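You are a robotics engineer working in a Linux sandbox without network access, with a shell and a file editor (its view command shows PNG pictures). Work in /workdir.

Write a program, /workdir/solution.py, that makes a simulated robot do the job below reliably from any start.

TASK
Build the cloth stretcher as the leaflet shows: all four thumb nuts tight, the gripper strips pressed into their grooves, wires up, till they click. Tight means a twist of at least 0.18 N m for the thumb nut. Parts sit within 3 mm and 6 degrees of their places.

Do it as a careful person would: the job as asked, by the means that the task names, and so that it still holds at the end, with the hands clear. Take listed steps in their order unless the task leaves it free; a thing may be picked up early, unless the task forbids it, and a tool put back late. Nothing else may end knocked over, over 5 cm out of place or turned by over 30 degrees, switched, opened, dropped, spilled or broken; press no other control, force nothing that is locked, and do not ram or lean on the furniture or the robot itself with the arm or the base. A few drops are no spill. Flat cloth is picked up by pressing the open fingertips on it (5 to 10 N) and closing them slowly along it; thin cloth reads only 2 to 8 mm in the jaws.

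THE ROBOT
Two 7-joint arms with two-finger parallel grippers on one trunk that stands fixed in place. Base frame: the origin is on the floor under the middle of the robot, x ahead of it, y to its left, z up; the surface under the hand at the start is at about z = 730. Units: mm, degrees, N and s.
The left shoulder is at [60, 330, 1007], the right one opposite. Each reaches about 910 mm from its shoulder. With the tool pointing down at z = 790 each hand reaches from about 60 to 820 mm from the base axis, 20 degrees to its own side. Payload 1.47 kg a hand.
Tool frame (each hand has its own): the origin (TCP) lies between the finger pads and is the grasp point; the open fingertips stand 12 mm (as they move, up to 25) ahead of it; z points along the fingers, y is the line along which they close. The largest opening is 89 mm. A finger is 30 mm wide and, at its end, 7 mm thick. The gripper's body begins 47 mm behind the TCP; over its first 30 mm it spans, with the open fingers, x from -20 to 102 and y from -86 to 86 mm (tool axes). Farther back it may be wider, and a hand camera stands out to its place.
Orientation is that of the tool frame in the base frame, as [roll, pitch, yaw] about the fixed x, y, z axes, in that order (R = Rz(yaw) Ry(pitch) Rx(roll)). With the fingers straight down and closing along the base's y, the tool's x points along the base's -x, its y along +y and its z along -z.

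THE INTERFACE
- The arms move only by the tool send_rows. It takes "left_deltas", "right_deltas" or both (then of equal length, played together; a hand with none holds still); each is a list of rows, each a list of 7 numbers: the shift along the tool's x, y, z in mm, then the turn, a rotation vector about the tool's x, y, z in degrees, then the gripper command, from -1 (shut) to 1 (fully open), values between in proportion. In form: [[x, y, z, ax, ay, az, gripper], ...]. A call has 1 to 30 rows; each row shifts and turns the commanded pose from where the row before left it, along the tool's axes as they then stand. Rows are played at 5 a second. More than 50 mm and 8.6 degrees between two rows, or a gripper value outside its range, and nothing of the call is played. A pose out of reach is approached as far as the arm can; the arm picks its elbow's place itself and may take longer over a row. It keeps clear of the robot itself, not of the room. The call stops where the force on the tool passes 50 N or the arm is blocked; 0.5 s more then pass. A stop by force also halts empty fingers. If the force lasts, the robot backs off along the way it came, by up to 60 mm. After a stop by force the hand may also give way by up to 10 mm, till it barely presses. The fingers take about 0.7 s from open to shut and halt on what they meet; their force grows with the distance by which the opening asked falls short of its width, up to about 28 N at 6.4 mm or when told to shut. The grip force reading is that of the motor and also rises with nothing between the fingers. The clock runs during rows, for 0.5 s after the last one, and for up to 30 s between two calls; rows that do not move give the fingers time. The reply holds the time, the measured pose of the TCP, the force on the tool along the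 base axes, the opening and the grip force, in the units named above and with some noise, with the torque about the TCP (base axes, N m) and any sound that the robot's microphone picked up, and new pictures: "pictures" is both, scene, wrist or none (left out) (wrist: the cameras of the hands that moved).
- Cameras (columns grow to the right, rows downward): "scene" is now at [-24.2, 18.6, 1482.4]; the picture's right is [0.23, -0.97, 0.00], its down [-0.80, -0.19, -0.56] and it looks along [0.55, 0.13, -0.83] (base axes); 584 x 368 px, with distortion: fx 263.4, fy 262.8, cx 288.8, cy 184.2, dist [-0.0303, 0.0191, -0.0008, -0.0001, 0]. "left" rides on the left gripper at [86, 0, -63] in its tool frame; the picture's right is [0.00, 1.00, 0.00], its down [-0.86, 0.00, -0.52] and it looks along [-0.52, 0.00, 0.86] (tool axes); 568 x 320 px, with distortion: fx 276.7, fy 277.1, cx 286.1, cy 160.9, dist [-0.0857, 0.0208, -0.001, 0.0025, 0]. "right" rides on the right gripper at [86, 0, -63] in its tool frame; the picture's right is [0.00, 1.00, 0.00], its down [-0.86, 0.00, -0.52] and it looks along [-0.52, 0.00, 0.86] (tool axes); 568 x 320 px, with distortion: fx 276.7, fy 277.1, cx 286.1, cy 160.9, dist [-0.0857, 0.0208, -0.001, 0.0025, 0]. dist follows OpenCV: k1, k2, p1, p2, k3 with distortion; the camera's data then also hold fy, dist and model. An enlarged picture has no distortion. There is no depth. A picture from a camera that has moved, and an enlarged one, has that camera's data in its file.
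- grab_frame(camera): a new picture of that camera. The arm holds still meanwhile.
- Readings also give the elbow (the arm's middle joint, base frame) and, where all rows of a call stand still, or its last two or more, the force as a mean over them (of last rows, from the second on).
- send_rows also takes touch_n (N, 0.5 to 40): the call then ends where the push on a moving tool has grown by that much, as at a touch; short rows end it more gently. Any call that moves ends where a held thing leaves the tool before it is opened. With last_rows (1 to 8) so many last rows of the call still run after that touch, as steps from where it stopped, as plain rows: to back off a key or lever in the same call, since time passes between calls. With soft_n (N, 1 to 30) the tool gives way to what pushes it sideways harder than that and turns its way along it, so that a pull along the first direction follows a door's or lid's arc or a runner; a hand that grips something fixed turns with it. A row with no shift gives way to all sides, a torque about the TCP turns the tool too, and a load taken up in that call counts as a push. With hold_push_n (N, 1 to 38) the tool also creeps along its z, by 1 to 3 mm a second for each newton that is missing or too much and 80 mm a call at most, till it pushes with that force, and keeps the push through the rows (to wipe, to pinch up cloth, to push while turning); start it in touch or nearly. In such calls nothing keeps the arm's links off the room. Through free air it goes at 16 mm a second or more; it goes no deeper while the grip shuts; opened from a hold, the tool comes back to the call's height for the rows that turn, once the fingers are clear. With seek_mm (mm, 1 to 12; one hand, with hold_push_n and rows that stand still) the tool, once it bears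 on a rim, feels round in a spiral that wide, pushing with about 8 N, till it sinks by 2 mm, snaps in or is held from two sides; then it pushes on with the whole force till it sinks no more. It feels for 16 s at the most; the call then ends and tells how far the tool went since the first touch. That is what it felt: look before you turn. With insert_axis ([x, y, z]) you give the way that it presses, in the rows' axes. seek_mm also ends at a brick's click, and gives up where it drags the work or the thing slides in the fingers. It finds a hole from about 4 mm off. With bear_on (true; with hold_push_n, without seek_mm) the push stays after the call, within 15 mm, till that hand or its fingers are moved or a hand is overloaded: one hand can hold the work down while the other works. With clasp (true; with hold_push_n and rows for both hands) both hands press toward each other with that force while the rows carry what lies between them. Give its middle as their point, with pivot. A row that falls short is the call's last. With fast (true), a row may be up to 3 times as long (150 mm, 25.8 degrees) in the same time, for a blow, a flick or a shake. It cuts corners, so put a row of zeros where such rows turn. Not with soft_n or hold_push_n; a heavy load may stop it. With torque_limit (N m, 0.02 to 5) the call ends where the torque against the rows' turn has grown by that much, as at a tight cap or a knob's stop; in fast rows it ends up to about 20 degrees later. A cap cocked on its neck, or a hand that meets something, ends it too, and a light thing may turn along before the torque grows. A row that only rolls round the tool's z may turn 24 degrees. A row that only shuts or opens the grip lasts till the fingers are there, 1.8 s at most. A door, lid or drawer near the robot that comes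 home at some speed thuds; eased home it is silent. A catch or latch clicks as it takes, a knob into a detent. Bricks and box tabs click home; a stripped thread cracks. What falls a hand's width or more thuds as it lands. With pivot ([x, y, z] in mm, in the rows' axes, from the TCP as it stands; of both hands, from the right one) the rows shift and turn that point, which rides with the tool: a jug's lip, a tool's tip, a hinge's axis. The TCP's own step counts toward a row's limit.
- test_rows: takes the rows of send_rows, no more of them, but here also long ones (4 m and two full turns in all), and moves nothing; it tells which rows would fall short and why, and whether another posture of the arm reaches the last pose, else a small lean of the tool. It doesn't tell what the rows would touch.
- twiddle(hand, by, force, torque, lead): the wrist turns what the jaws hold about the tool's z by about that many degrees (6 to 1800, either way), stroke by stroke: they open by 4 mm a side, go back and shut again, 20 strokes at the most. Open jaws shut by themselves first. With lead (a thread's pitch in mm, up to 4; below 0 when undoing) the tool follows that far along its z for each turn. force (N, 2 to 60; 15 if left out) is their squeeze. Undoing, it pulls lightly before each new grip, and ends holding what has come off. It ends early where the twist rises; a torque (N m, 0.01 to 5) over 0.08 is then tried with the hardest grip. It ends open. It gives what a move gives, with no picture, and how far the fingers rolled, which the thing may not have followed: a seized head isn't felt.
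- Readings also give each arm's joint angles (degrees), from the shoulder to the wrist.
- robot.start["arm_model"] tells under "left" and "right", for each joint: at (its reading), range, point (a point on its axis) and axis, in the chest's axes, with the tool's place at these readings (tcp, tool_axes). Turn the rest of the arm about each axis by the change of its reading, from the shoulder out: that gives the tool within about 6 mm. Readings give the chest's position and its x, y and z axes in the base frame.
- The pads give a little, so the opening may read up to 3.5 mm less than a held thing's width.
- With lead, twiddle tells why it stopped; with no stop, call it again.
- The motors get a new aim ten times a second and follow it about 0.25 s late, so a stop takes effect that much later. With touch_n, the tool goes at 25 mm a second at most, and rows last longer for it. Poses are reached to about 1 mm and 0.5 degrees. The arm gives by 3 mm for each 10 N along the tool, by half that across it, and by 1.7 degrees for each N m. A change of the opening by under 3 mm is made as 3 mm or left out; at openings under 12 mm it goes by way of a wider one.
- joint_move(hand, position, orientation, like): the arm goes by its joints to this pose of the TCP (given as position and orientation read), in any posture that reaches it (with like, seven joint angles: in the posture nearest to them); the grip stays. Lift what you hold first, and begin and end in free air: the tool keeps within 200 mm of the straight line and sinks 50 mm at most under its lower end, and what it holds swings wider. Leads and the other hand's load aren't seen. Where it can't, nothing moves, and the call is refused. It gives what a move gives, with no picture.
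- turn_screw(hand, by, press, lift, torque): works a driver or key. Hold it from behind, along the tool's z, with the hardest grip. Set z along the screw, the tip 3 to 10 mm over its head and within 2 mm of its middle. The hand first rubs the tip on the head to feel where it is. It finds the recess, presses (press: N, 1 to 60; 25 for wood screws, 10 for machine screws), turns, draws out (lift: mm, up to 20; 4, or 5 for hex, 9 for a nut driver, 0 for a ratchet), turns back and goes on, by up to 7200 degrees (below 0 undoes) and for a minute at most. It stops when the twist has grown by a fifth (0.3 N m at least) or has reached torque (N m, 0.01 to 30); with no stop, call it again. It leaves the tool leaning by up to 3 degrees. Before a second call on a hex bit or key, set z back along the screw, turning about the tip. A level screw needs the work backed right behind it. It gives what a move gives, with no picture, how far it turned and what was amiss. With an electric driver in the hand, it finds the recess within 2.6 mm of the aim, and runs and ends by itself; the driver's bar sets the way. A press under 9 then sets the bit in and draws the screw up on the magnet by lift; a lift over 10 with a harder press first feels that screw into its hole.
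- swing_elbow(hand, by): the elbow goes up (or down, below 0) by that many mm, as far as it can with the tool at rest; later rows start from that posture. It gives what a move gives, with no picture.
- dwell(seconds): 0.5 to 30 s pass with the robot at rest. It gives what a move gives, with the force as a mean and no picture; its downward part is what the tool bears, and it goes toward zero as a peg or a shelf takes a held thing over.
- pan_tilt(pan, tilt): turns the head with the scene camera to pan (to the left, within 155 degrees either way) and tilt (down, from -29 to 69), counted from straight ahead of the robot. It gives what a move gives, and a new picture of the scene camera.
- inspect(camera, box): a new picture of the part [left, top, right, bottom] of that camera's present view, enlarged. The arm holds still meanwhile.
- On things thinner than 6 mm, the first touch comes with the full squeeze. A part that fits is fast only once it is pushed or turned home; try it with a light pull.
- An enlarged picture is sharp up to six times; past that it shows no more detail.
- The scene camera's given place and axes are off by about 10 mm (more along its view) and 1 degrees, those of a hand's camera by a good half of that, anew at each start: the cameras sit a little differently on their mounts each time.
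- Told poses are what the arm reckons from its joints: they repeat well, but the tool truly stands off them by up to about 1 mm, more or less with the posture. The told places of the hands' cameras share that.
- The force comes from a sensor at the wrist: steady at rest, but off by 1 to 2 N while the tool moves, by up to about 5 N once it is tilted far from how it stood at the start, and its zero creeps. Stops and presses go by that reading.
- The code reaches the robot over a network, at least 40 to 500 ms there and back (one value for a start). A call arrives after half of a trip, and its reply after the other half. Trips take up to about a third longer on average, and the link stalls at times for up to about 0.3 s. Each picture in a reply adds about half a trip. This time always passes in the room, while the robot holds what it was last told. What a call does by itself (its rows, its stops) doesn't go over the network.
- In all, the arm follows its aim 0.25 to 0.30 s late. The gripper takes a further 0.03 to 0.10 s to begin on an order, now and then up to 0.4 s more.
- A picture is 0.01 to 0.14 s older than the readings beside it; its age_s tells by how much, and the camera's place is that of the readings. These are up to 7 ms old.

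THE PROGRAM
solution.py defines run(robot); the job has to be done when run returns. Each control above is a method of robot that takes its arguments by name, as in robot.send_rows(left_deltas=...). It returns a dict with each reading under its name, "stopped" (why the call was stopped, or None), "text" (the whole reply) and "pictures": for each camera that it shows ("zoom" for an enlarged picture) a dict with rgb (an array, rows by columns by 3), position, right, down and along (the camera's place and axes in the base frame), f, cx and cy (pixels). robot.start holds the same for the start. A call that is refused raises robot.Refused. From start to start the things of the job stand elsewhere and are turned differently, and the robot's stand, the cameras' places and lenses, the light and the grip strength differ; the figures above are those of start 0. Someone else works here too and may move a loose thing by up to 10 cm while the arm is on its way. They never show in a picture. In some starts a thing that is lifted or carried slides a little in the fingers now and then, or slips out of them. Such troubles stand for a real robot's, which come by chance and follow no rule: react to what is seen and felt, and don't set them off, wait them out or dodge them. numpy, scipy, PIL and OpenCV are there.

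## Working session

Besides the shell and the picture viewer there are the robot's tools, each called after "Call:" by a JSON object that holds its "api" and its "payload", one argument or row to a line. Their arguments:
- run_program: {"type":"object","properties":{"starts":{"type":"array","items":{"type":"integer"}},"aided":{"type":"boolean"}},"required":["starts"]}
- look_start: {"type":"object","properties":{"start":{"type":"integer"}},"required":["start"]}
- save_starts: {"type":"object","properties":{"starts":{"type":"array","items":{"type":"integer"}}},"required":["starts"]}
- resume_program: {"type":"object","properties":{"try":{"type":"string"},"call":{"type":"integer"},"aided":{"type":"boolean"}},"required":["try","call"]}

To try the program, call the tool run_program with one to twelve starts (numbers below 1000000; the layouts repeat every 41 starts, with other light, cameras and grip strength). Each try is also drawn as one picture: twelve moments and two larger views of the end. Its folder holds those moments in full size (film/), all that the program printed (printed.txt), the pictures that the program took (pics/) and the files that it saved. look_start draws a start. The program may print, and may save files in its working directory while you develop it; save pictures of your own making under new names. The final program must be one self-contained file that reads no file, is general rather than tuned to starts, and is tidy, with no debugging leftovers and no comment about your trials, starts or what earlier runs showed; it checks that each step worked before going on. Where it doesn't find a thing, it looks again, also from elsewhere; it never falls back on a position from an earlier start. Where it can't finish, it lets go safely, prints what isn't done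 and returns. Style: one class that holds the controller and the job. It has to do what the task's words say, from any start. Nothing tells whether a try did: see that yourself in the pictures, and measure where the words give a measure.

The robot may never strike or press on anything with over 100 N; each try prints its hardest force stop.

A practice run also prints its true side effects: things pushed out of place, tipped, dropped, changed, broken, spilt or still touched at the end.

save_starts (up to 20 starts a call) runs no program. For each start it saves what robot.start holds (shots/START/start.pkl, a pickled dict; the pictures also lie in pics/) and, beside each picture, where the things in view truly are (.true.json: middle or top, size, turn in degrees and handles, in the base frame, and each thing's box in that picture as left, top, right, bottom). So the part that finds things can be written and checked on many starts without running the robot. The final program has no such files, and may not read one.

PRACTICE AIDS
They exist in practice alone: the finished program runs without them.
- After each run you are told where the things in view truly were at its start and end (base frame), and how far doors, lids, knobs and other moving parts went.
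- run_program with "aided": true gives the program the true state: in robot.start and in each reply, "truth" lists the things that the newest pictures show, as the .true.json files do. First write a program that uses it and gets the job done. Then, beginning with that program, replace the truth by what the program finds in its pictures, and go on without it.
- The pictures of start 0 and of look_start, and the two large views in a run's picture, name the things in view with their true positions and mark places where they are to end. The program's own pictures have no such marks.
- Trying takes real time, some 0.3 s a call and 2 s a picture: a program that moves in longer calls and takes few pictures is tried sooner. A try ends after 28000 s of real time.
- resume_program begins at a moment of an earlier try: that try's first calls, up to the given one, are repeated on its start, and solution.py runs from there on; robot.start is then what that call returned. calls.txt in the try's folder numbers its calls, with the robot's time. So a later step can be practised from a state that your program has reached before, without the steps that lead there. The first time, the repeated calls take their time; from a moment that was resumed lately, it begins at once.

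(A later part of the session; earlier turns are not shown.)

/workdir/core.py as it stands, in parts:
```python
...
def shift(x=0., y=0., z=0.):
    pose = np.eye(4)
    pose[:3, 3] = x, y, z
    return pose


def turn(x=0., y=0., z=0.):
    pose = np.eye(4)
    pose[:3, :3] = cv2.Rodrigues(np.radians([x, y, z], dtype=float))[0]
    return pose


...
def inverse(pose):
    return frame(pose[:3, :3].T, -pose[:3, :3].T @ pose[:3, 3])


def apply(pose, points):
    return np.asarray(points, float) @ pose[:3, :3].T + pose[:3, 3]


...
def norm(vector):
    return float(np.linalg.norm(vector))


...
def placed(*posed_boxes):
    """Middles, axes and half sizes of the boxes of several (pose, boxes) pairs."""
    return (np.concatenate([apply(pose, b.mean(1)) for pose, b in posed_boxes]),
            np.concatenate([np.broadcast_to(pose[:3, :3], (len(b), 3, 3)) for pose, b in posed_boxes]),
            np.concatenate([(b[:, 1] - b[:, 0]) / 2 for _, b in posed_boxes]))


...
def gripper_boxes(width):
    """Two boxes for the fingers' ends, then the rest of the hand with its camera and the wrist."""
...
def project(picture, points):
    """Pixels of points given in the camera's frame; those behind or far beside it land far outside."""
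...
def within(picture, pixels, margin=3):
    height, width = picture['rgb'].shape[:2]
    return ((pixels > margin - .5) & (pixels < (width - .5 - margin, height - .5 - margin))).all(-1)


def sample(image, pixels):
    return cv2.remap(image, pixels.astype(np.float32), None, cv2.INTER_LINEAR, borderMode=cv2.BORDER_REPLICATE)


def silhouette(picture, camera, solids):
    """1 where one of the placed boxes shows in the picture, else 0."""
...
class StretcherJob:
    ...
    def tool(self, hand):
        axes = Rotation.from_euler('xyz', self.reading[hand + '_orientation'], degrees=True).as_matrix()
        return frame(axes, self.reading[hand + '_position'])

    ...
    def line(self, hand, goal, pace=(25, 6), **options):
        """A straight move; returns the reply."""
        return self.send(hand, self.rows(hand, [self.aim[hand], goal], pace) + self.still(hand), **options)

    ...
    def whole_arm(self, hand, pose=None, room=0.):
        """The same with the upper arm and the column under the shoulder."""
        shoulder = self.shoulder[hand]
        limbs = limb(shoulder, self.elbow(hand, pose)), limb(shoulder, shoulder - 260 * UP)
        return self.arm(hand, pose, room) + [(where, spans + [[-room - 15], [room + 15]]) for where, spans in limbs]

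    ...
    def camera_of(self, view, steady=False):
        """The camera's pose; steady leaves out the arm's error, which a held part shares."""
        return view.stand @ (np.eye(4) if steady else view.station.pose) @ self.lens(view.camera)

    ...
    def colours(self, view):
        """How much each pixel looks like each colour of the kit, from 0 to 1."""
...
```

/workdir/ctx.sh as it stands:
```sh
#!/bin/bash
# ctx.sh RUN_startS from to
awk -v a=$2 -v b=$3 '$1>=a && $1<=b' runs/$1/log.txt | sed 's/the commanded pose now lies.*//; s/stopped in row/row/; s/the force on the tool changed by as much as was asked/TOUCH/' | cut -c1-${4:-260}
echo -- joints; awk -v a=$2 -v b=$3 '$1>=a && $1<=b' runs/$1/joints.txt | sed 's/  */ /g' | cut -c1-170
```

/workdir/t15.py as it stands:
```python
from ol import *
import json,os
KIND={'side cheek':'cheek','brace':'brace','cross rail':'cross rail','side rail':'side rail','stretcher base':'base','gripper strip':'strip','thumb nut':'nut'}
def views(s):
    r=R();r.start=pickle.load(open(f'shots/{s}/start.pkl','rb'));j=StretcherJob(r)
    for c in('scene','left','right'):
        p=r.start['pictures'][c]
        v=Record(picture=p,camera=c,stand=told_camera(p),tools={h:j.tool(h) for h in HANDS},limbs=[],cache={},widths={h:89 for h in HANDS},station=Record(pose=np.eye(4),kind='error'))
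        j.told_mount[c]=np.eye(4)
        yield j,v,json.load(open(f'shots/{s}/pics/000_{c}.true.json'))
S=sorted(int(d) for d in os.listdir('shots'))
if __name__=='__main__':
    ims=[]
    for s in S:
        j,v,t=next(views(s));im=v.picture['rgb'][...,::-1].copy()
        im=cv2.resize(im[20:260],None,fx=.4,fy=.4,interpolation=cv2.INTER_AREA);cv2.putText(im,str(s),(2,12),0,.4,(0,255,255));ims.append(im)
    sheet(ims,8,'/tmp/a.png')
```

View /tmp/a.png

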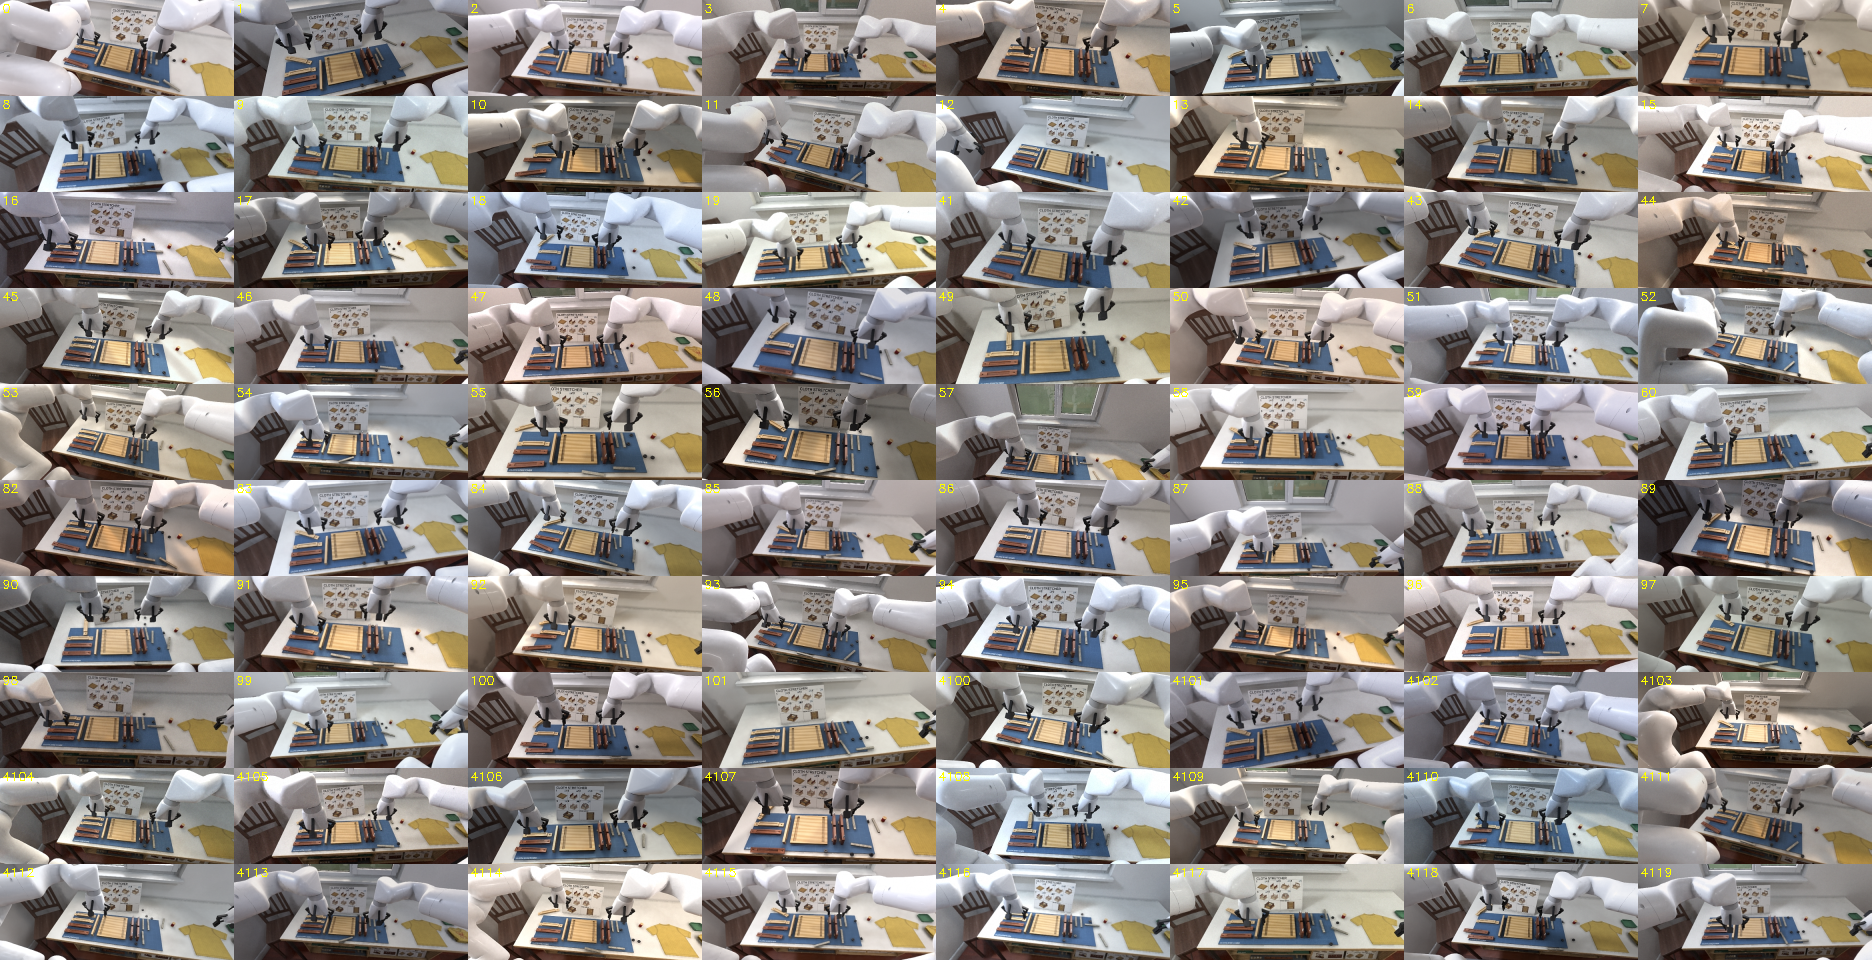

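```bash
cd /workdir && cat > t16.py <<'EOF'
from t15 import *
def things(s):
    T=[]
    for j,v,t in views(s):
        for x in t['things']:
            if not any(x['centre']==y['centre'] for y in T): T.append(x)
    return T
for s in (5,46,87,4105):
    print(s,[(x['name'][:2]+x['name'][-4:],*map(int,x['centre']),int(x['yaw'])) for x in things(s) if 'cheek' not in x['name']])
# extremes
for s in S:
    T=things(s);o=[]
    for x in T:
        k=KIND.get(x['name'])
        if not k: continue
        c=np.array(x['centre']);d=min(norm(c[:2]-(60,330)),norm(c[:2]-(60,-330)))
        if (d>735 and k!='nut') or d>820 or d<240 or (x.get('tilt',0)>35 and k!='nut'): o.append(f"{k}{c[:2].astype(int)}d{d:.0f}y{x['yaw']:.0f}t{x.get('tilt',0)}")
    if o: print(s,*o)
EOF
python t16.py | cut -c1-420
```

```text
5 [('brrace', 652, 161, 756, 0), ('crrail', 870, 380, 744, 119), ('crrail', 697, 318, 747, -90), ('sirail', 622, 318, 747, -90), ('sirail', 547, 318, 747, -90), ('th nut', 464, -234, 737, -110), ('th nut', 909, -274, 737, -38), ('th nut', 505, -456, 745, -122), ('th nut', 691, -513, 737, 112), ('grtrip', 740, -298, 746, 0), ('grtrip', 740, -348, 746, 0), ('grtrip', 487, -338, 746, -96), ('grtrip', 831, -489, 738, -17
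46 [('brrace', 652, 161, 756, 0), ('crrail', 870, 380, 744, 119), ('crrail', 697, 318, 747, -90), ('sirail', 622, 318, 747, -90), ('sirail', 547, 318, 747, -90), ('th nut', 464, -234, 737, -110), ('th nut', 909, -274, 737, -38), ('th nut', 505, -456, 745, -122), ('th nut', 691, -513, 737, 112), ('grtrip', 740, -298, 746, 0), ('grtrip', 740, -348, 746, 0), ('grtrip', 487, -338, 746, -96), ('grtrip', 831, -489, 738, -1
87 [('brrace', 652, 161, 756, 0), ('crrail', 870, 380, 744, 119), ('crrail', 697, 318, 747, -90), ('sirail', 622, 318, 747, -90), ('sirail', 547, 318, 747, -90), ('th nut', 464, -234, 737, -110), ('th nut', 909, -274, 737, -38), ('th nut', 505, -456, 745, -122), ('th nut', 691, -513, 737, 112), ('grtrip', 740, -298, 746, 0), ('grtrip', 740, -348, 746, 0), ('grtrip', 487, -338, 746, -96), ('grtrip', 831, -489, 738, -1
4105 [('brrace', 652, 161, 756, 0), ('crrail', 870, 380, 744, 119), ('crrail', 697, 318, 747, -90), ('sirail', 622, 318, 747, -90), ('sirail', 547, 318, 747, -90), ('th nut', 464, -234, 737, -110), ('th nut', 909, -274, 737, -38), ('th nut', 505, -456, 745, -122), ('th nut', 691, -513, 737, 112), ('grtrip', 740, -298, 746, 0), ('grtrip', 740, -348, 746, 0), ('grtrip', 487, -338, 746, -96), ('grtrip', 831, -489, 738, 
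1 nut[ 285 -413]d240y-169t0 nut[ 285 -272]d232y180t0 nut[ 260 -331]d200y75t0
3 cross rail[798 417]d743y64t0
4 strip[ 809 -387]d751y136t0
5 cross rail[870 380]d812y119t4 nut[ 909 -274]d851y-38t0 strip[ 831 -489]d787y-178t0
6 cross rail[811 416]d756y31t3
8 side rail[297 318]d237y-90t0 strip[ 210 -221]d185y88t0
9 cross rail[816 424]d762y-24t3 strip[ 408 -191]d375y-87t90
10 cross rail[799 429]d746y-68t6
11 strip[408 192]d374y-95t90
12 nut[ 862 -148]d822y-130t0
13 nut[822 -22]d822y12t0
17 cross rail[809 445]d758y-123t0 strip[ 805 -383]d747y-3t0
18 strip[ 823 -236]d769y-58t0
42 nut[ 285 -413]d240y-169t0 nut[ 285 -272]d232y180t0 nut[ 260 -331]d200y75t0
44 cross rail[798 417]d743y64t0
45 strip[ 809 -387]d751y136t0
46 cross rail[870 380]d812y119t4 nut[ 909 -274]d851y-38t0 strip[ 831 -489]d787y-178t0
47 cross rail[811 416]d756y31t3
49 side rail[297 318]d237y-90t0 strip[ 210 -221]d185y88t0
50 cross rail[816 424]d762y-24t3 strip[ 408 -191]d375y-87t90
51 cross rail[799 429]d746y-68t6
52 strip[408 192]d374y-95t90
53 nut[ 862 -148]d822y-130t0
54 nut[822 -22]d822y12t0
58 cross rail[809 445]d758y-123t0 strip[ 805 -383]d747y-3t0
59 strip[ 823 -236]d769y-57t0
83 nut[ 285 -413]d240y-169t0 nut[ 285 -272]d232y180t0 nut[ 260 -331]d200y75t0
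85 cross rail[798 417]d743y64t0
86 strip[ 809 -387]d751y136t0
87 cross rail[870 380]d812y119t4 nut[ 909 -274]d851y-38t0 strip[ 831 -489]d787y-178t0
88 cross rail[811 416]d756y31t3
90 side rail[297 318]d237y-90t0 strip[ 210 -221]d185y88t0
91 cross rail[816 424]d762y-24t3 strip[ 408 -191]d375y-87t90
92 cross rail[799 429]d746y-68t6
93 strip[408 192]d374y-95t90
94 nut[ 862 -148]d822y-130t0
95 nut[822 -22]d822y12t0
99 cross rail[809 445]d758y-123t0 strip[ 805 -383]d747y-3t0
100 strip[ 823 -236]d769y-58t0
4101 nut[ 285 -413]d240y-169t0 nut[ 285 -272]d232y180t0 nut[ 260 -331]d200y75t0
4103 cross rail[798 417]d743y64t0
4104 strip[ 809 -387]d751y136t0
4105 cross rail[870 380]d812y119t4 nut[ 909 -274]d851y-38t0 strip[ 831 -489]d787y-178t0
4106 cross rail[811 416]d756y31t3
4108 side rail[297 318]d237y-90t0 strip[ 210 -221]d185y88t0
4109 cross rail[816 424]d762y-24t3 strip[ 408 -191]d375y-87t90
4110 cross rail[799 429]d746y-68t6
4111 strip[408 192]d374y-95t90
4112 nut[ 862 -148]d822y-130t0
4113 nut[822 -22]d822y12t0
4117 cross rail[809 445]d758y-123t0 strip[ 805 -383]d747y-3t0
4118 strip[ 823 -236]d769y-58t0
```

```bash
cd /workdir && cat > t17.py <<'EOF'
from t15 import *
import matplotlib
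EOF
python t17.py 2>&1 | tail -1; cat > t17.py <<'EOF'
from t15 import *
rows=[]
for s in S:
    for j,v,t in views(s):
        p=v.picture;cam=j.camera_of(v);C=j.colours(v)
        log=np.log(cv2.GaussianBlur(p['rgb'].astype(np.float32),(0,0),.9)+3)-j.white[v.camera]
        arms=silhouette(p,cam,placed(*[x for h in HANDS for x in (j.whole_arm(h,room=25) if h!=v.camera else [(j.tool(h),gripper_boxes(89)[:8]+[[-5],[5]])])]))
        for x in t['things']:
            k=KIND.get(x['name'],'shirt' if 'shirt' in x['name'] else None)
            if not k or x.get('tilt',0)>10 and k!='nut': continue
            sz=np.array(x['size']) if k=='shirt' else SHAPES[k].size
            P=shift(*x['centre'])@turn(z=x['yaw']);full=np.array(x['size'])/2
            cs=project(p,apply(inverse(cam)@P,np.array(list(itertools.product((-1,1),repeat=3)))*full))
            if not within(p,cs).all() and k!='shirt': continue
            b=np.array(x['box'],float);off=(b[:2]+b[2:])/2-(cs.min(0)+cs.max(0))/2 if k!='shirt' else 0
            top=sz[2]-full[2] if k!='shirt' else 0
            g=np.array([(a*sz[0]*(.4 if k not in('nut','shirt') else .15),b*sz[1]*(.15 if k!='base' else .3),top-(3 if k in('nut','strip') else 0)) for a in np.linspace(-1,1,15) for b in(-1,0,1)])
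            px=(project(p,apply(inverse(cam)@P,g))+off)[None]
            ok=(sample(arms,px)[0]==0)&within(p,px[0])
            if ok.mean()<.9: continue
            L=sample(log.astype(np.float32),px)[0][ok]
            rows.append((s,v.camera,k,L,{c:float(sample(np.float32(m),px)[0][ok].clip(0,1).mean()) for c,m in C.items()}))
pickle.dump(rows,open('/tmp/col.pkl','wb'))
for k in list(SHAPES)[:-1]+['shirt']:
    own=SHAPES[k].colour if k!='shirt' else 'pale'
    R_=[r for r in rows if r[2]==k];v=np.array([r[4][own] for r in R_])
    if not len(v): continue
    print(k,len(v),np.percentile(v,[0,2,5,10,50,90,100]),[(r[0],r[1][0],round(r[4][own],2)) for r in sorted(R_,key=lambda r:r[4][own])[:7]])
# scatter plot
im=np.full((900,1500,3),255,np.uint8);col={'base':(0,200,200),'brace':(0,200,0),'cross rail':(0,140,255),'side rail':(0,0,200),'cheek':(160,0,160),'strip':(200,100,0),'nut':(0,0,0),'shirt':(200,200,0)}
for s,c,k,L,_ in rows:
    m=np.median(L,0);w=m[0]-m[2];r=m[0]-m[1]
    cv2.circle(im,(int(200+w*500),int(800-r*1100)),2,col[k],-1);cv2.circle(im,(int(1000+w*350),int(880-(m[1]-2.5)*270)),2,col[k],-1)
for w in np.arange(-.2,1.3,.2): cv2.putText(im,'%.1f'%w,(int(190+w*500),890),0,.4,0);cv2.line(im,(int(200+w*500),0),(int(200+w*500),880),(220,220,220))
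for r in np.arange(0,.8,.1): cv2.putText(im,'%.1f'%r,(5,int(803-r*1100)),0,.4,0);cv2.line(im,(30,int(800-r*1100)),(850,int(800-r*1100)),(220,220,220))
for i,k in enumerate(col): cv2.putText(im,k,(50,20+18*i),0,.6,col[k],2)
cv2.imwrite('/tmp/a.png',im)
EOF
python t17.py
```

```text
ModuleNotFoundError: No module named 'matplotlib'Traceback (most recent call last):
  File "/workdir/t17.py", line 15, in <module>
    b=np.array(x['box'],float);off=(b[:2]+b[2:])/2-(cs.min(0)+cs.max(0))/2 if k!='shirt' else 0
               ~^^^^^^^
KeyError: 'box'
```

View /tmp/a.png

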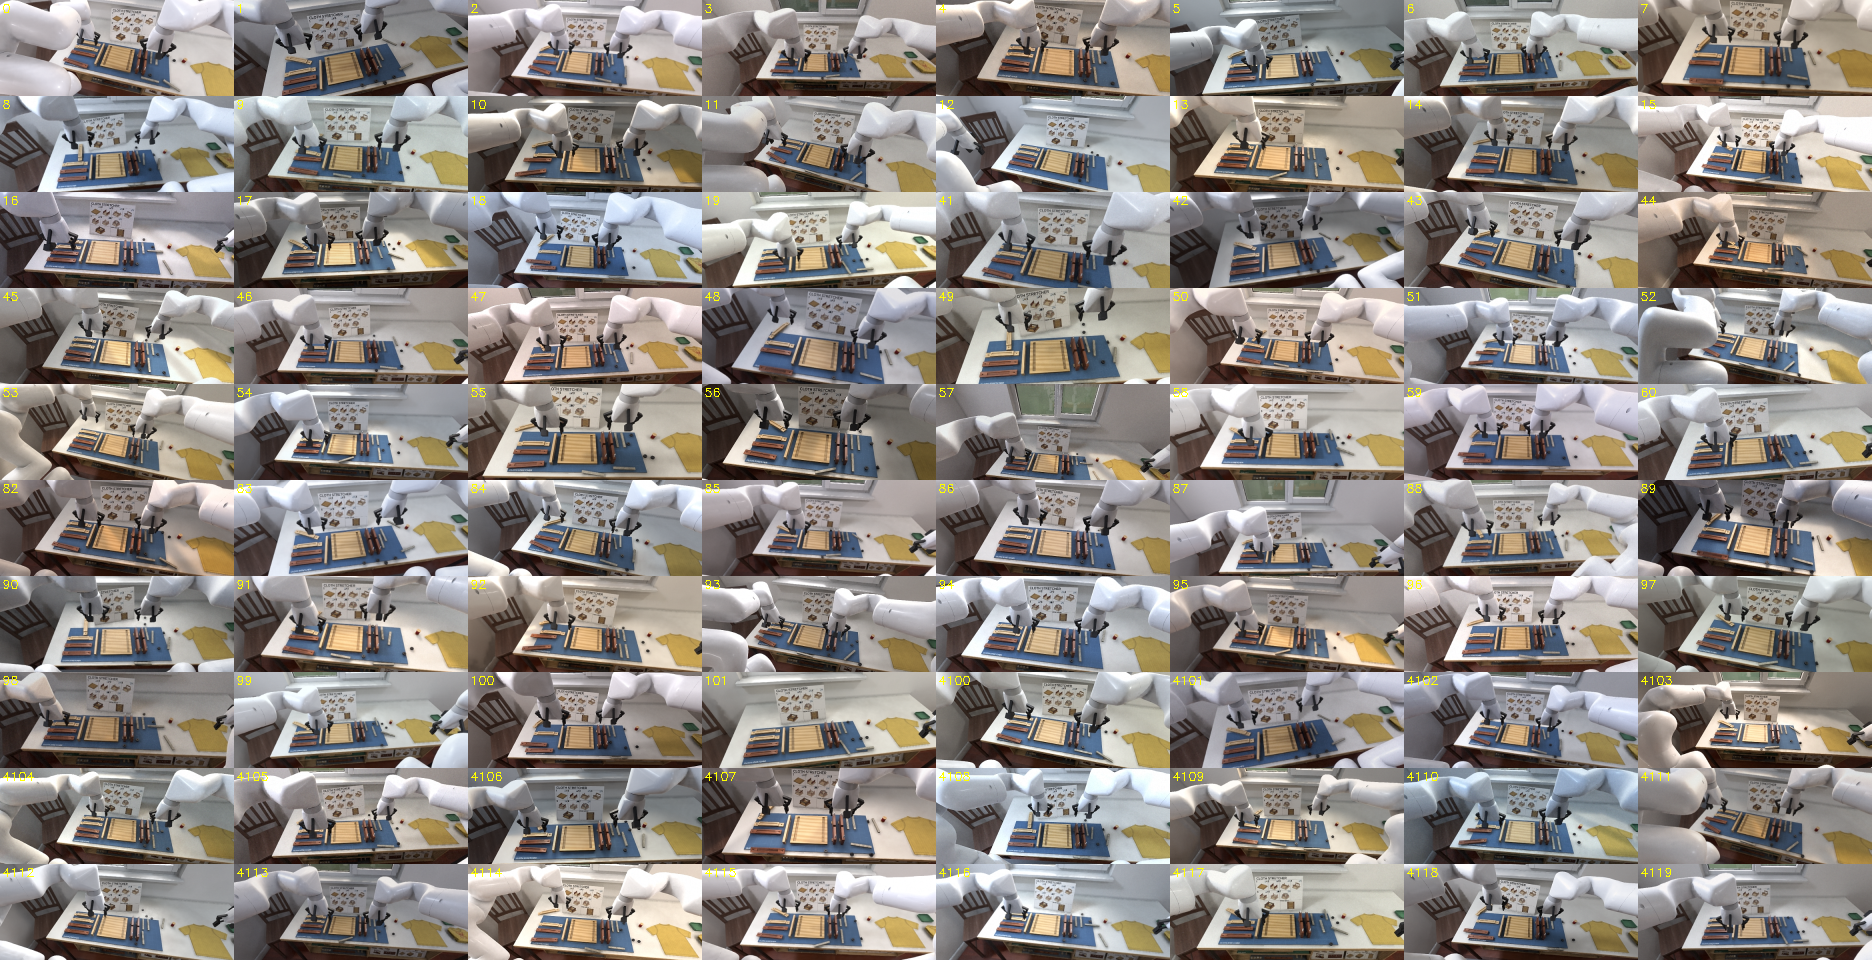

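```bash
cd /workdir && sed -i "s/if not k or x.get/if not k or 'box' not in x or x.get/" t17.py && python t17.py
```

```text
Traceback (most recent call last):
  File "/workdir/t17.py", line 11, in <module>
    sz=np.array(x['size']) if k=='shirt' else SHAPES[k].size
                ~^^^^^^^^
KeyError: 'size'
```

```bash
cd /workdir && grep -o '{"name": "yellow[^}]*}' shots/41/pics/000_scene.true.json | cut -c1-300; sed -i "s/            sz=np.array(x\['size'\]) if/            x.setdefault('size',[250,250,2]);x.setdefault('yaw',0)\n            sz=np.array(x['size']) if/" t17.py && python t17.py
```

```text
base 92 [0.21 0.73 1.   1.   1.   1.   1.  ] [(4103, 's', 0.21), (89, 'r', 0.58), (56, 'l', 0.76), (4107, 's', 0.98), (4107, 'l', 0.99), (89, 'l', 1.0), (45, 'l', 1.0)]
cheek 194 [0.09 0.19 0.31 0.57 0.96 1.   1.  ] [(4103, 's', 0.09), (13, 's', 0.11), (13, 's', 0.11), (44, 's', 0.19), (4103, 's', 0.19), (44, 's', 0.2), (5, 's', 0.21)]
brace 104 [0.   0.   0.   0.17 0.95 1.   1.  ] [(16, 'l', 0.0), (17, 'l', 0.0), (56, 'l', 0.0), (89, 'l', 0.0), (95, 'l', 0.0), (4103, 's', 0.0), (4105, 'l', 0.0)]
cross rail 59 [0.34 0.44 0.82 0.91 0.99 1.   1.  ] [(4103, 's', 0.34), (56, 'l', 0.4), (53, 'l', 0.65), (4108, 'l', 0.84), (53, 'l', 0.85), (90, 'l', 0.89), (55, 'l', 0.92)]
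side rail 191 [0.7  0.91 0.97 0.99 1.   1.   1.  ] [(96, 'l', 0.7), (4103, 's', 0.77), (4118, 'l', 0.82), (18, 'l', 0.88), (4103, 's', 0.91), (4106, 's', 0.95), (59, 'l', 0.95)]
nut 493 [0.04 0.41 0.61 0.78 1.   1.   1.  ] [(4103, 's', 0.04), (4, 'l', 0.07), (4103, 's', 0.18), (4112, 's', 0.19), (4109, 's', 0.2), (44, 's', 0.21), (10, 'r', 0.31)]
strip 454 [0.   0.06 0.13 0.83 1.   1.   1.  ] [(8, 'l', 0.0), (10, 'l', 0.0), (51, 'l', 0.0), (90, 'l', 0.0), (92, 'l', 0.0), (4110, 'l', 0.0), (82, 'l', 0.04)]
shirt 9 [0.   0.   0.   0.   0.   0.18 0.32] [(12, 'r', 0.0), (54, 's', 0.0), (54, 'r', 0.0), (4112, 'r', 0.0), (98, 'r', 0.0), (16, 'r', 0.02), (16, 's', 0.1)]
```

View /tmp/a.png

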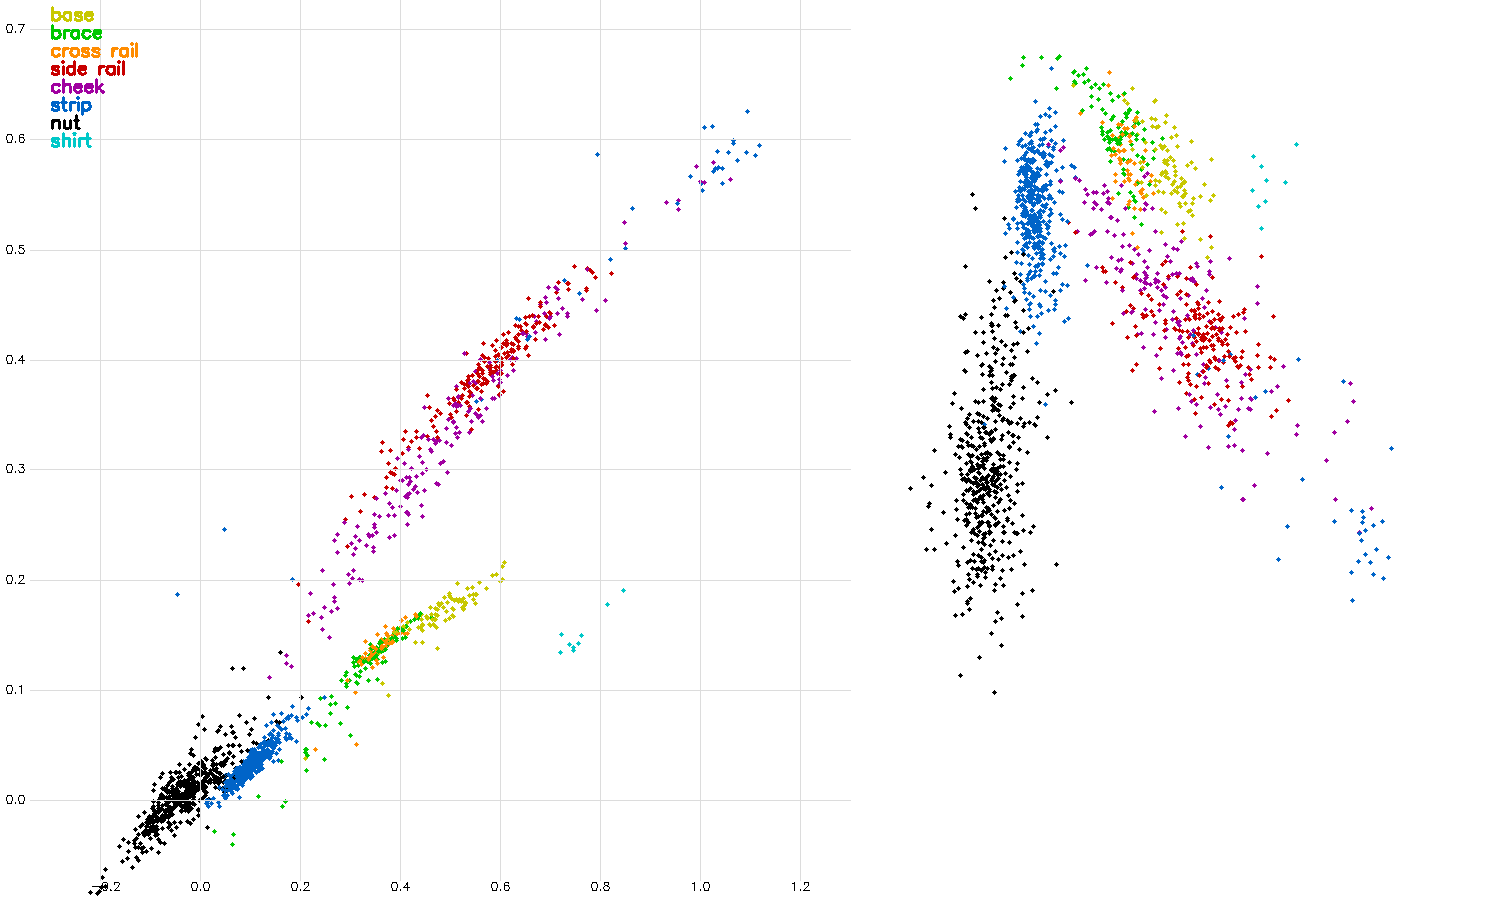

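```bash
cd /workdir && python - <<'EOF'
import cv2,numpy as np
a=[cv2.resize(cv2.imread(f'shots/{s}/pics/000_scene.png')[90:250,110:470],None,fx=2,fy=2,interpolation=cv2.INTER_CUBIC) for s in (4103,44)]
b=[cv2.resize(cv2.imread(f'shots/{s}/pics/000_left.png'),(720,405)) for s in (89,56)]
cv2.imwrite('/tmp/a.png',np.vstack([np.hstack(a),np.hstack(b)]))
EOF
./ctx.sh 028_start16 85 200 200 | grep "identify\|stock\|TROUB" | head -12
```

```text
123 t182 identify {kind=brace pose=[752.96 428.12 745.74  69.29  69.28  69.28] tint=0.78} {share=0.53 count=448} tilt 90.00
123 t182 TROUBLE no brace lies where one was seen
135 t191 stock 7.08 si[548 470]0.99 si[622 470]0.99 br[766 452]0.53 cr[699 471]0.81 st[ 550 -378]0.99 st[ 741 -198]0.98 st[ 743 -147]0.94 st[ 711 -302]0.93 nu[ 763 -289]1.00 nu[499 -39]1.00 nu[ 558 -1
139 t207 identify {kind=brace pose=[753.2  446.65 745.81  69.24  69.34  69.35] tint=0.87} {share=0.55 count=447} tilt 90.00
139 t207 TROUBLE no brace lies where one was seen
151 t217 stock 6.68 si[623 470]0.99 si[549 471]0.99 br[767 452]0.52 cr[699 471]0.82 st[ 550 -378]0.98 st[ 741 -198]0.98 st[ 709 -302]0.92 st[ 744 -148]0.91 nu[ 763 -289]1.00 nu[498 -38]1.00 nu[ 557 -1
156 t234 identify {kind=brace pose=[753.15 425.   745.82  69.19  69.42  69.43] tint=0.83} {share=0.57 count=447} tilt 90.00
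160 t242 identify {kind=brace pose=[753.03 425.74 745.47  69.21  69.39  69.39] tint=0.84} {share=0.59 count=451} tilt 90.00
162 t253 TROUBLE the brace is no longer where it was
174 t259 stock 6.64 si[547 470]0.99 si[622 470]0.99 br[767 453]0.52 cr[698 470]0.81 st[ 741 -198]0.99 st[ 550 -378]0.97 st[ 743 -147]0.93 st[ 710 -302]0.91 nu[ 764 -289]1.00 nu[499 -38]1.00 nu[ 558 -1
178 t274 identify {kind=brace pose=[753.35 425.09 745.76  69.19  69.43  69.43] tint=0.83} {share=0.57 count=447} tilt 90.00
182 t283 identify {kind=brace pose=[752.99 425.75 745.45  69.26  69.32  69.32] tint=0.83} {share=0.61 count=451} tilt 90.00
```

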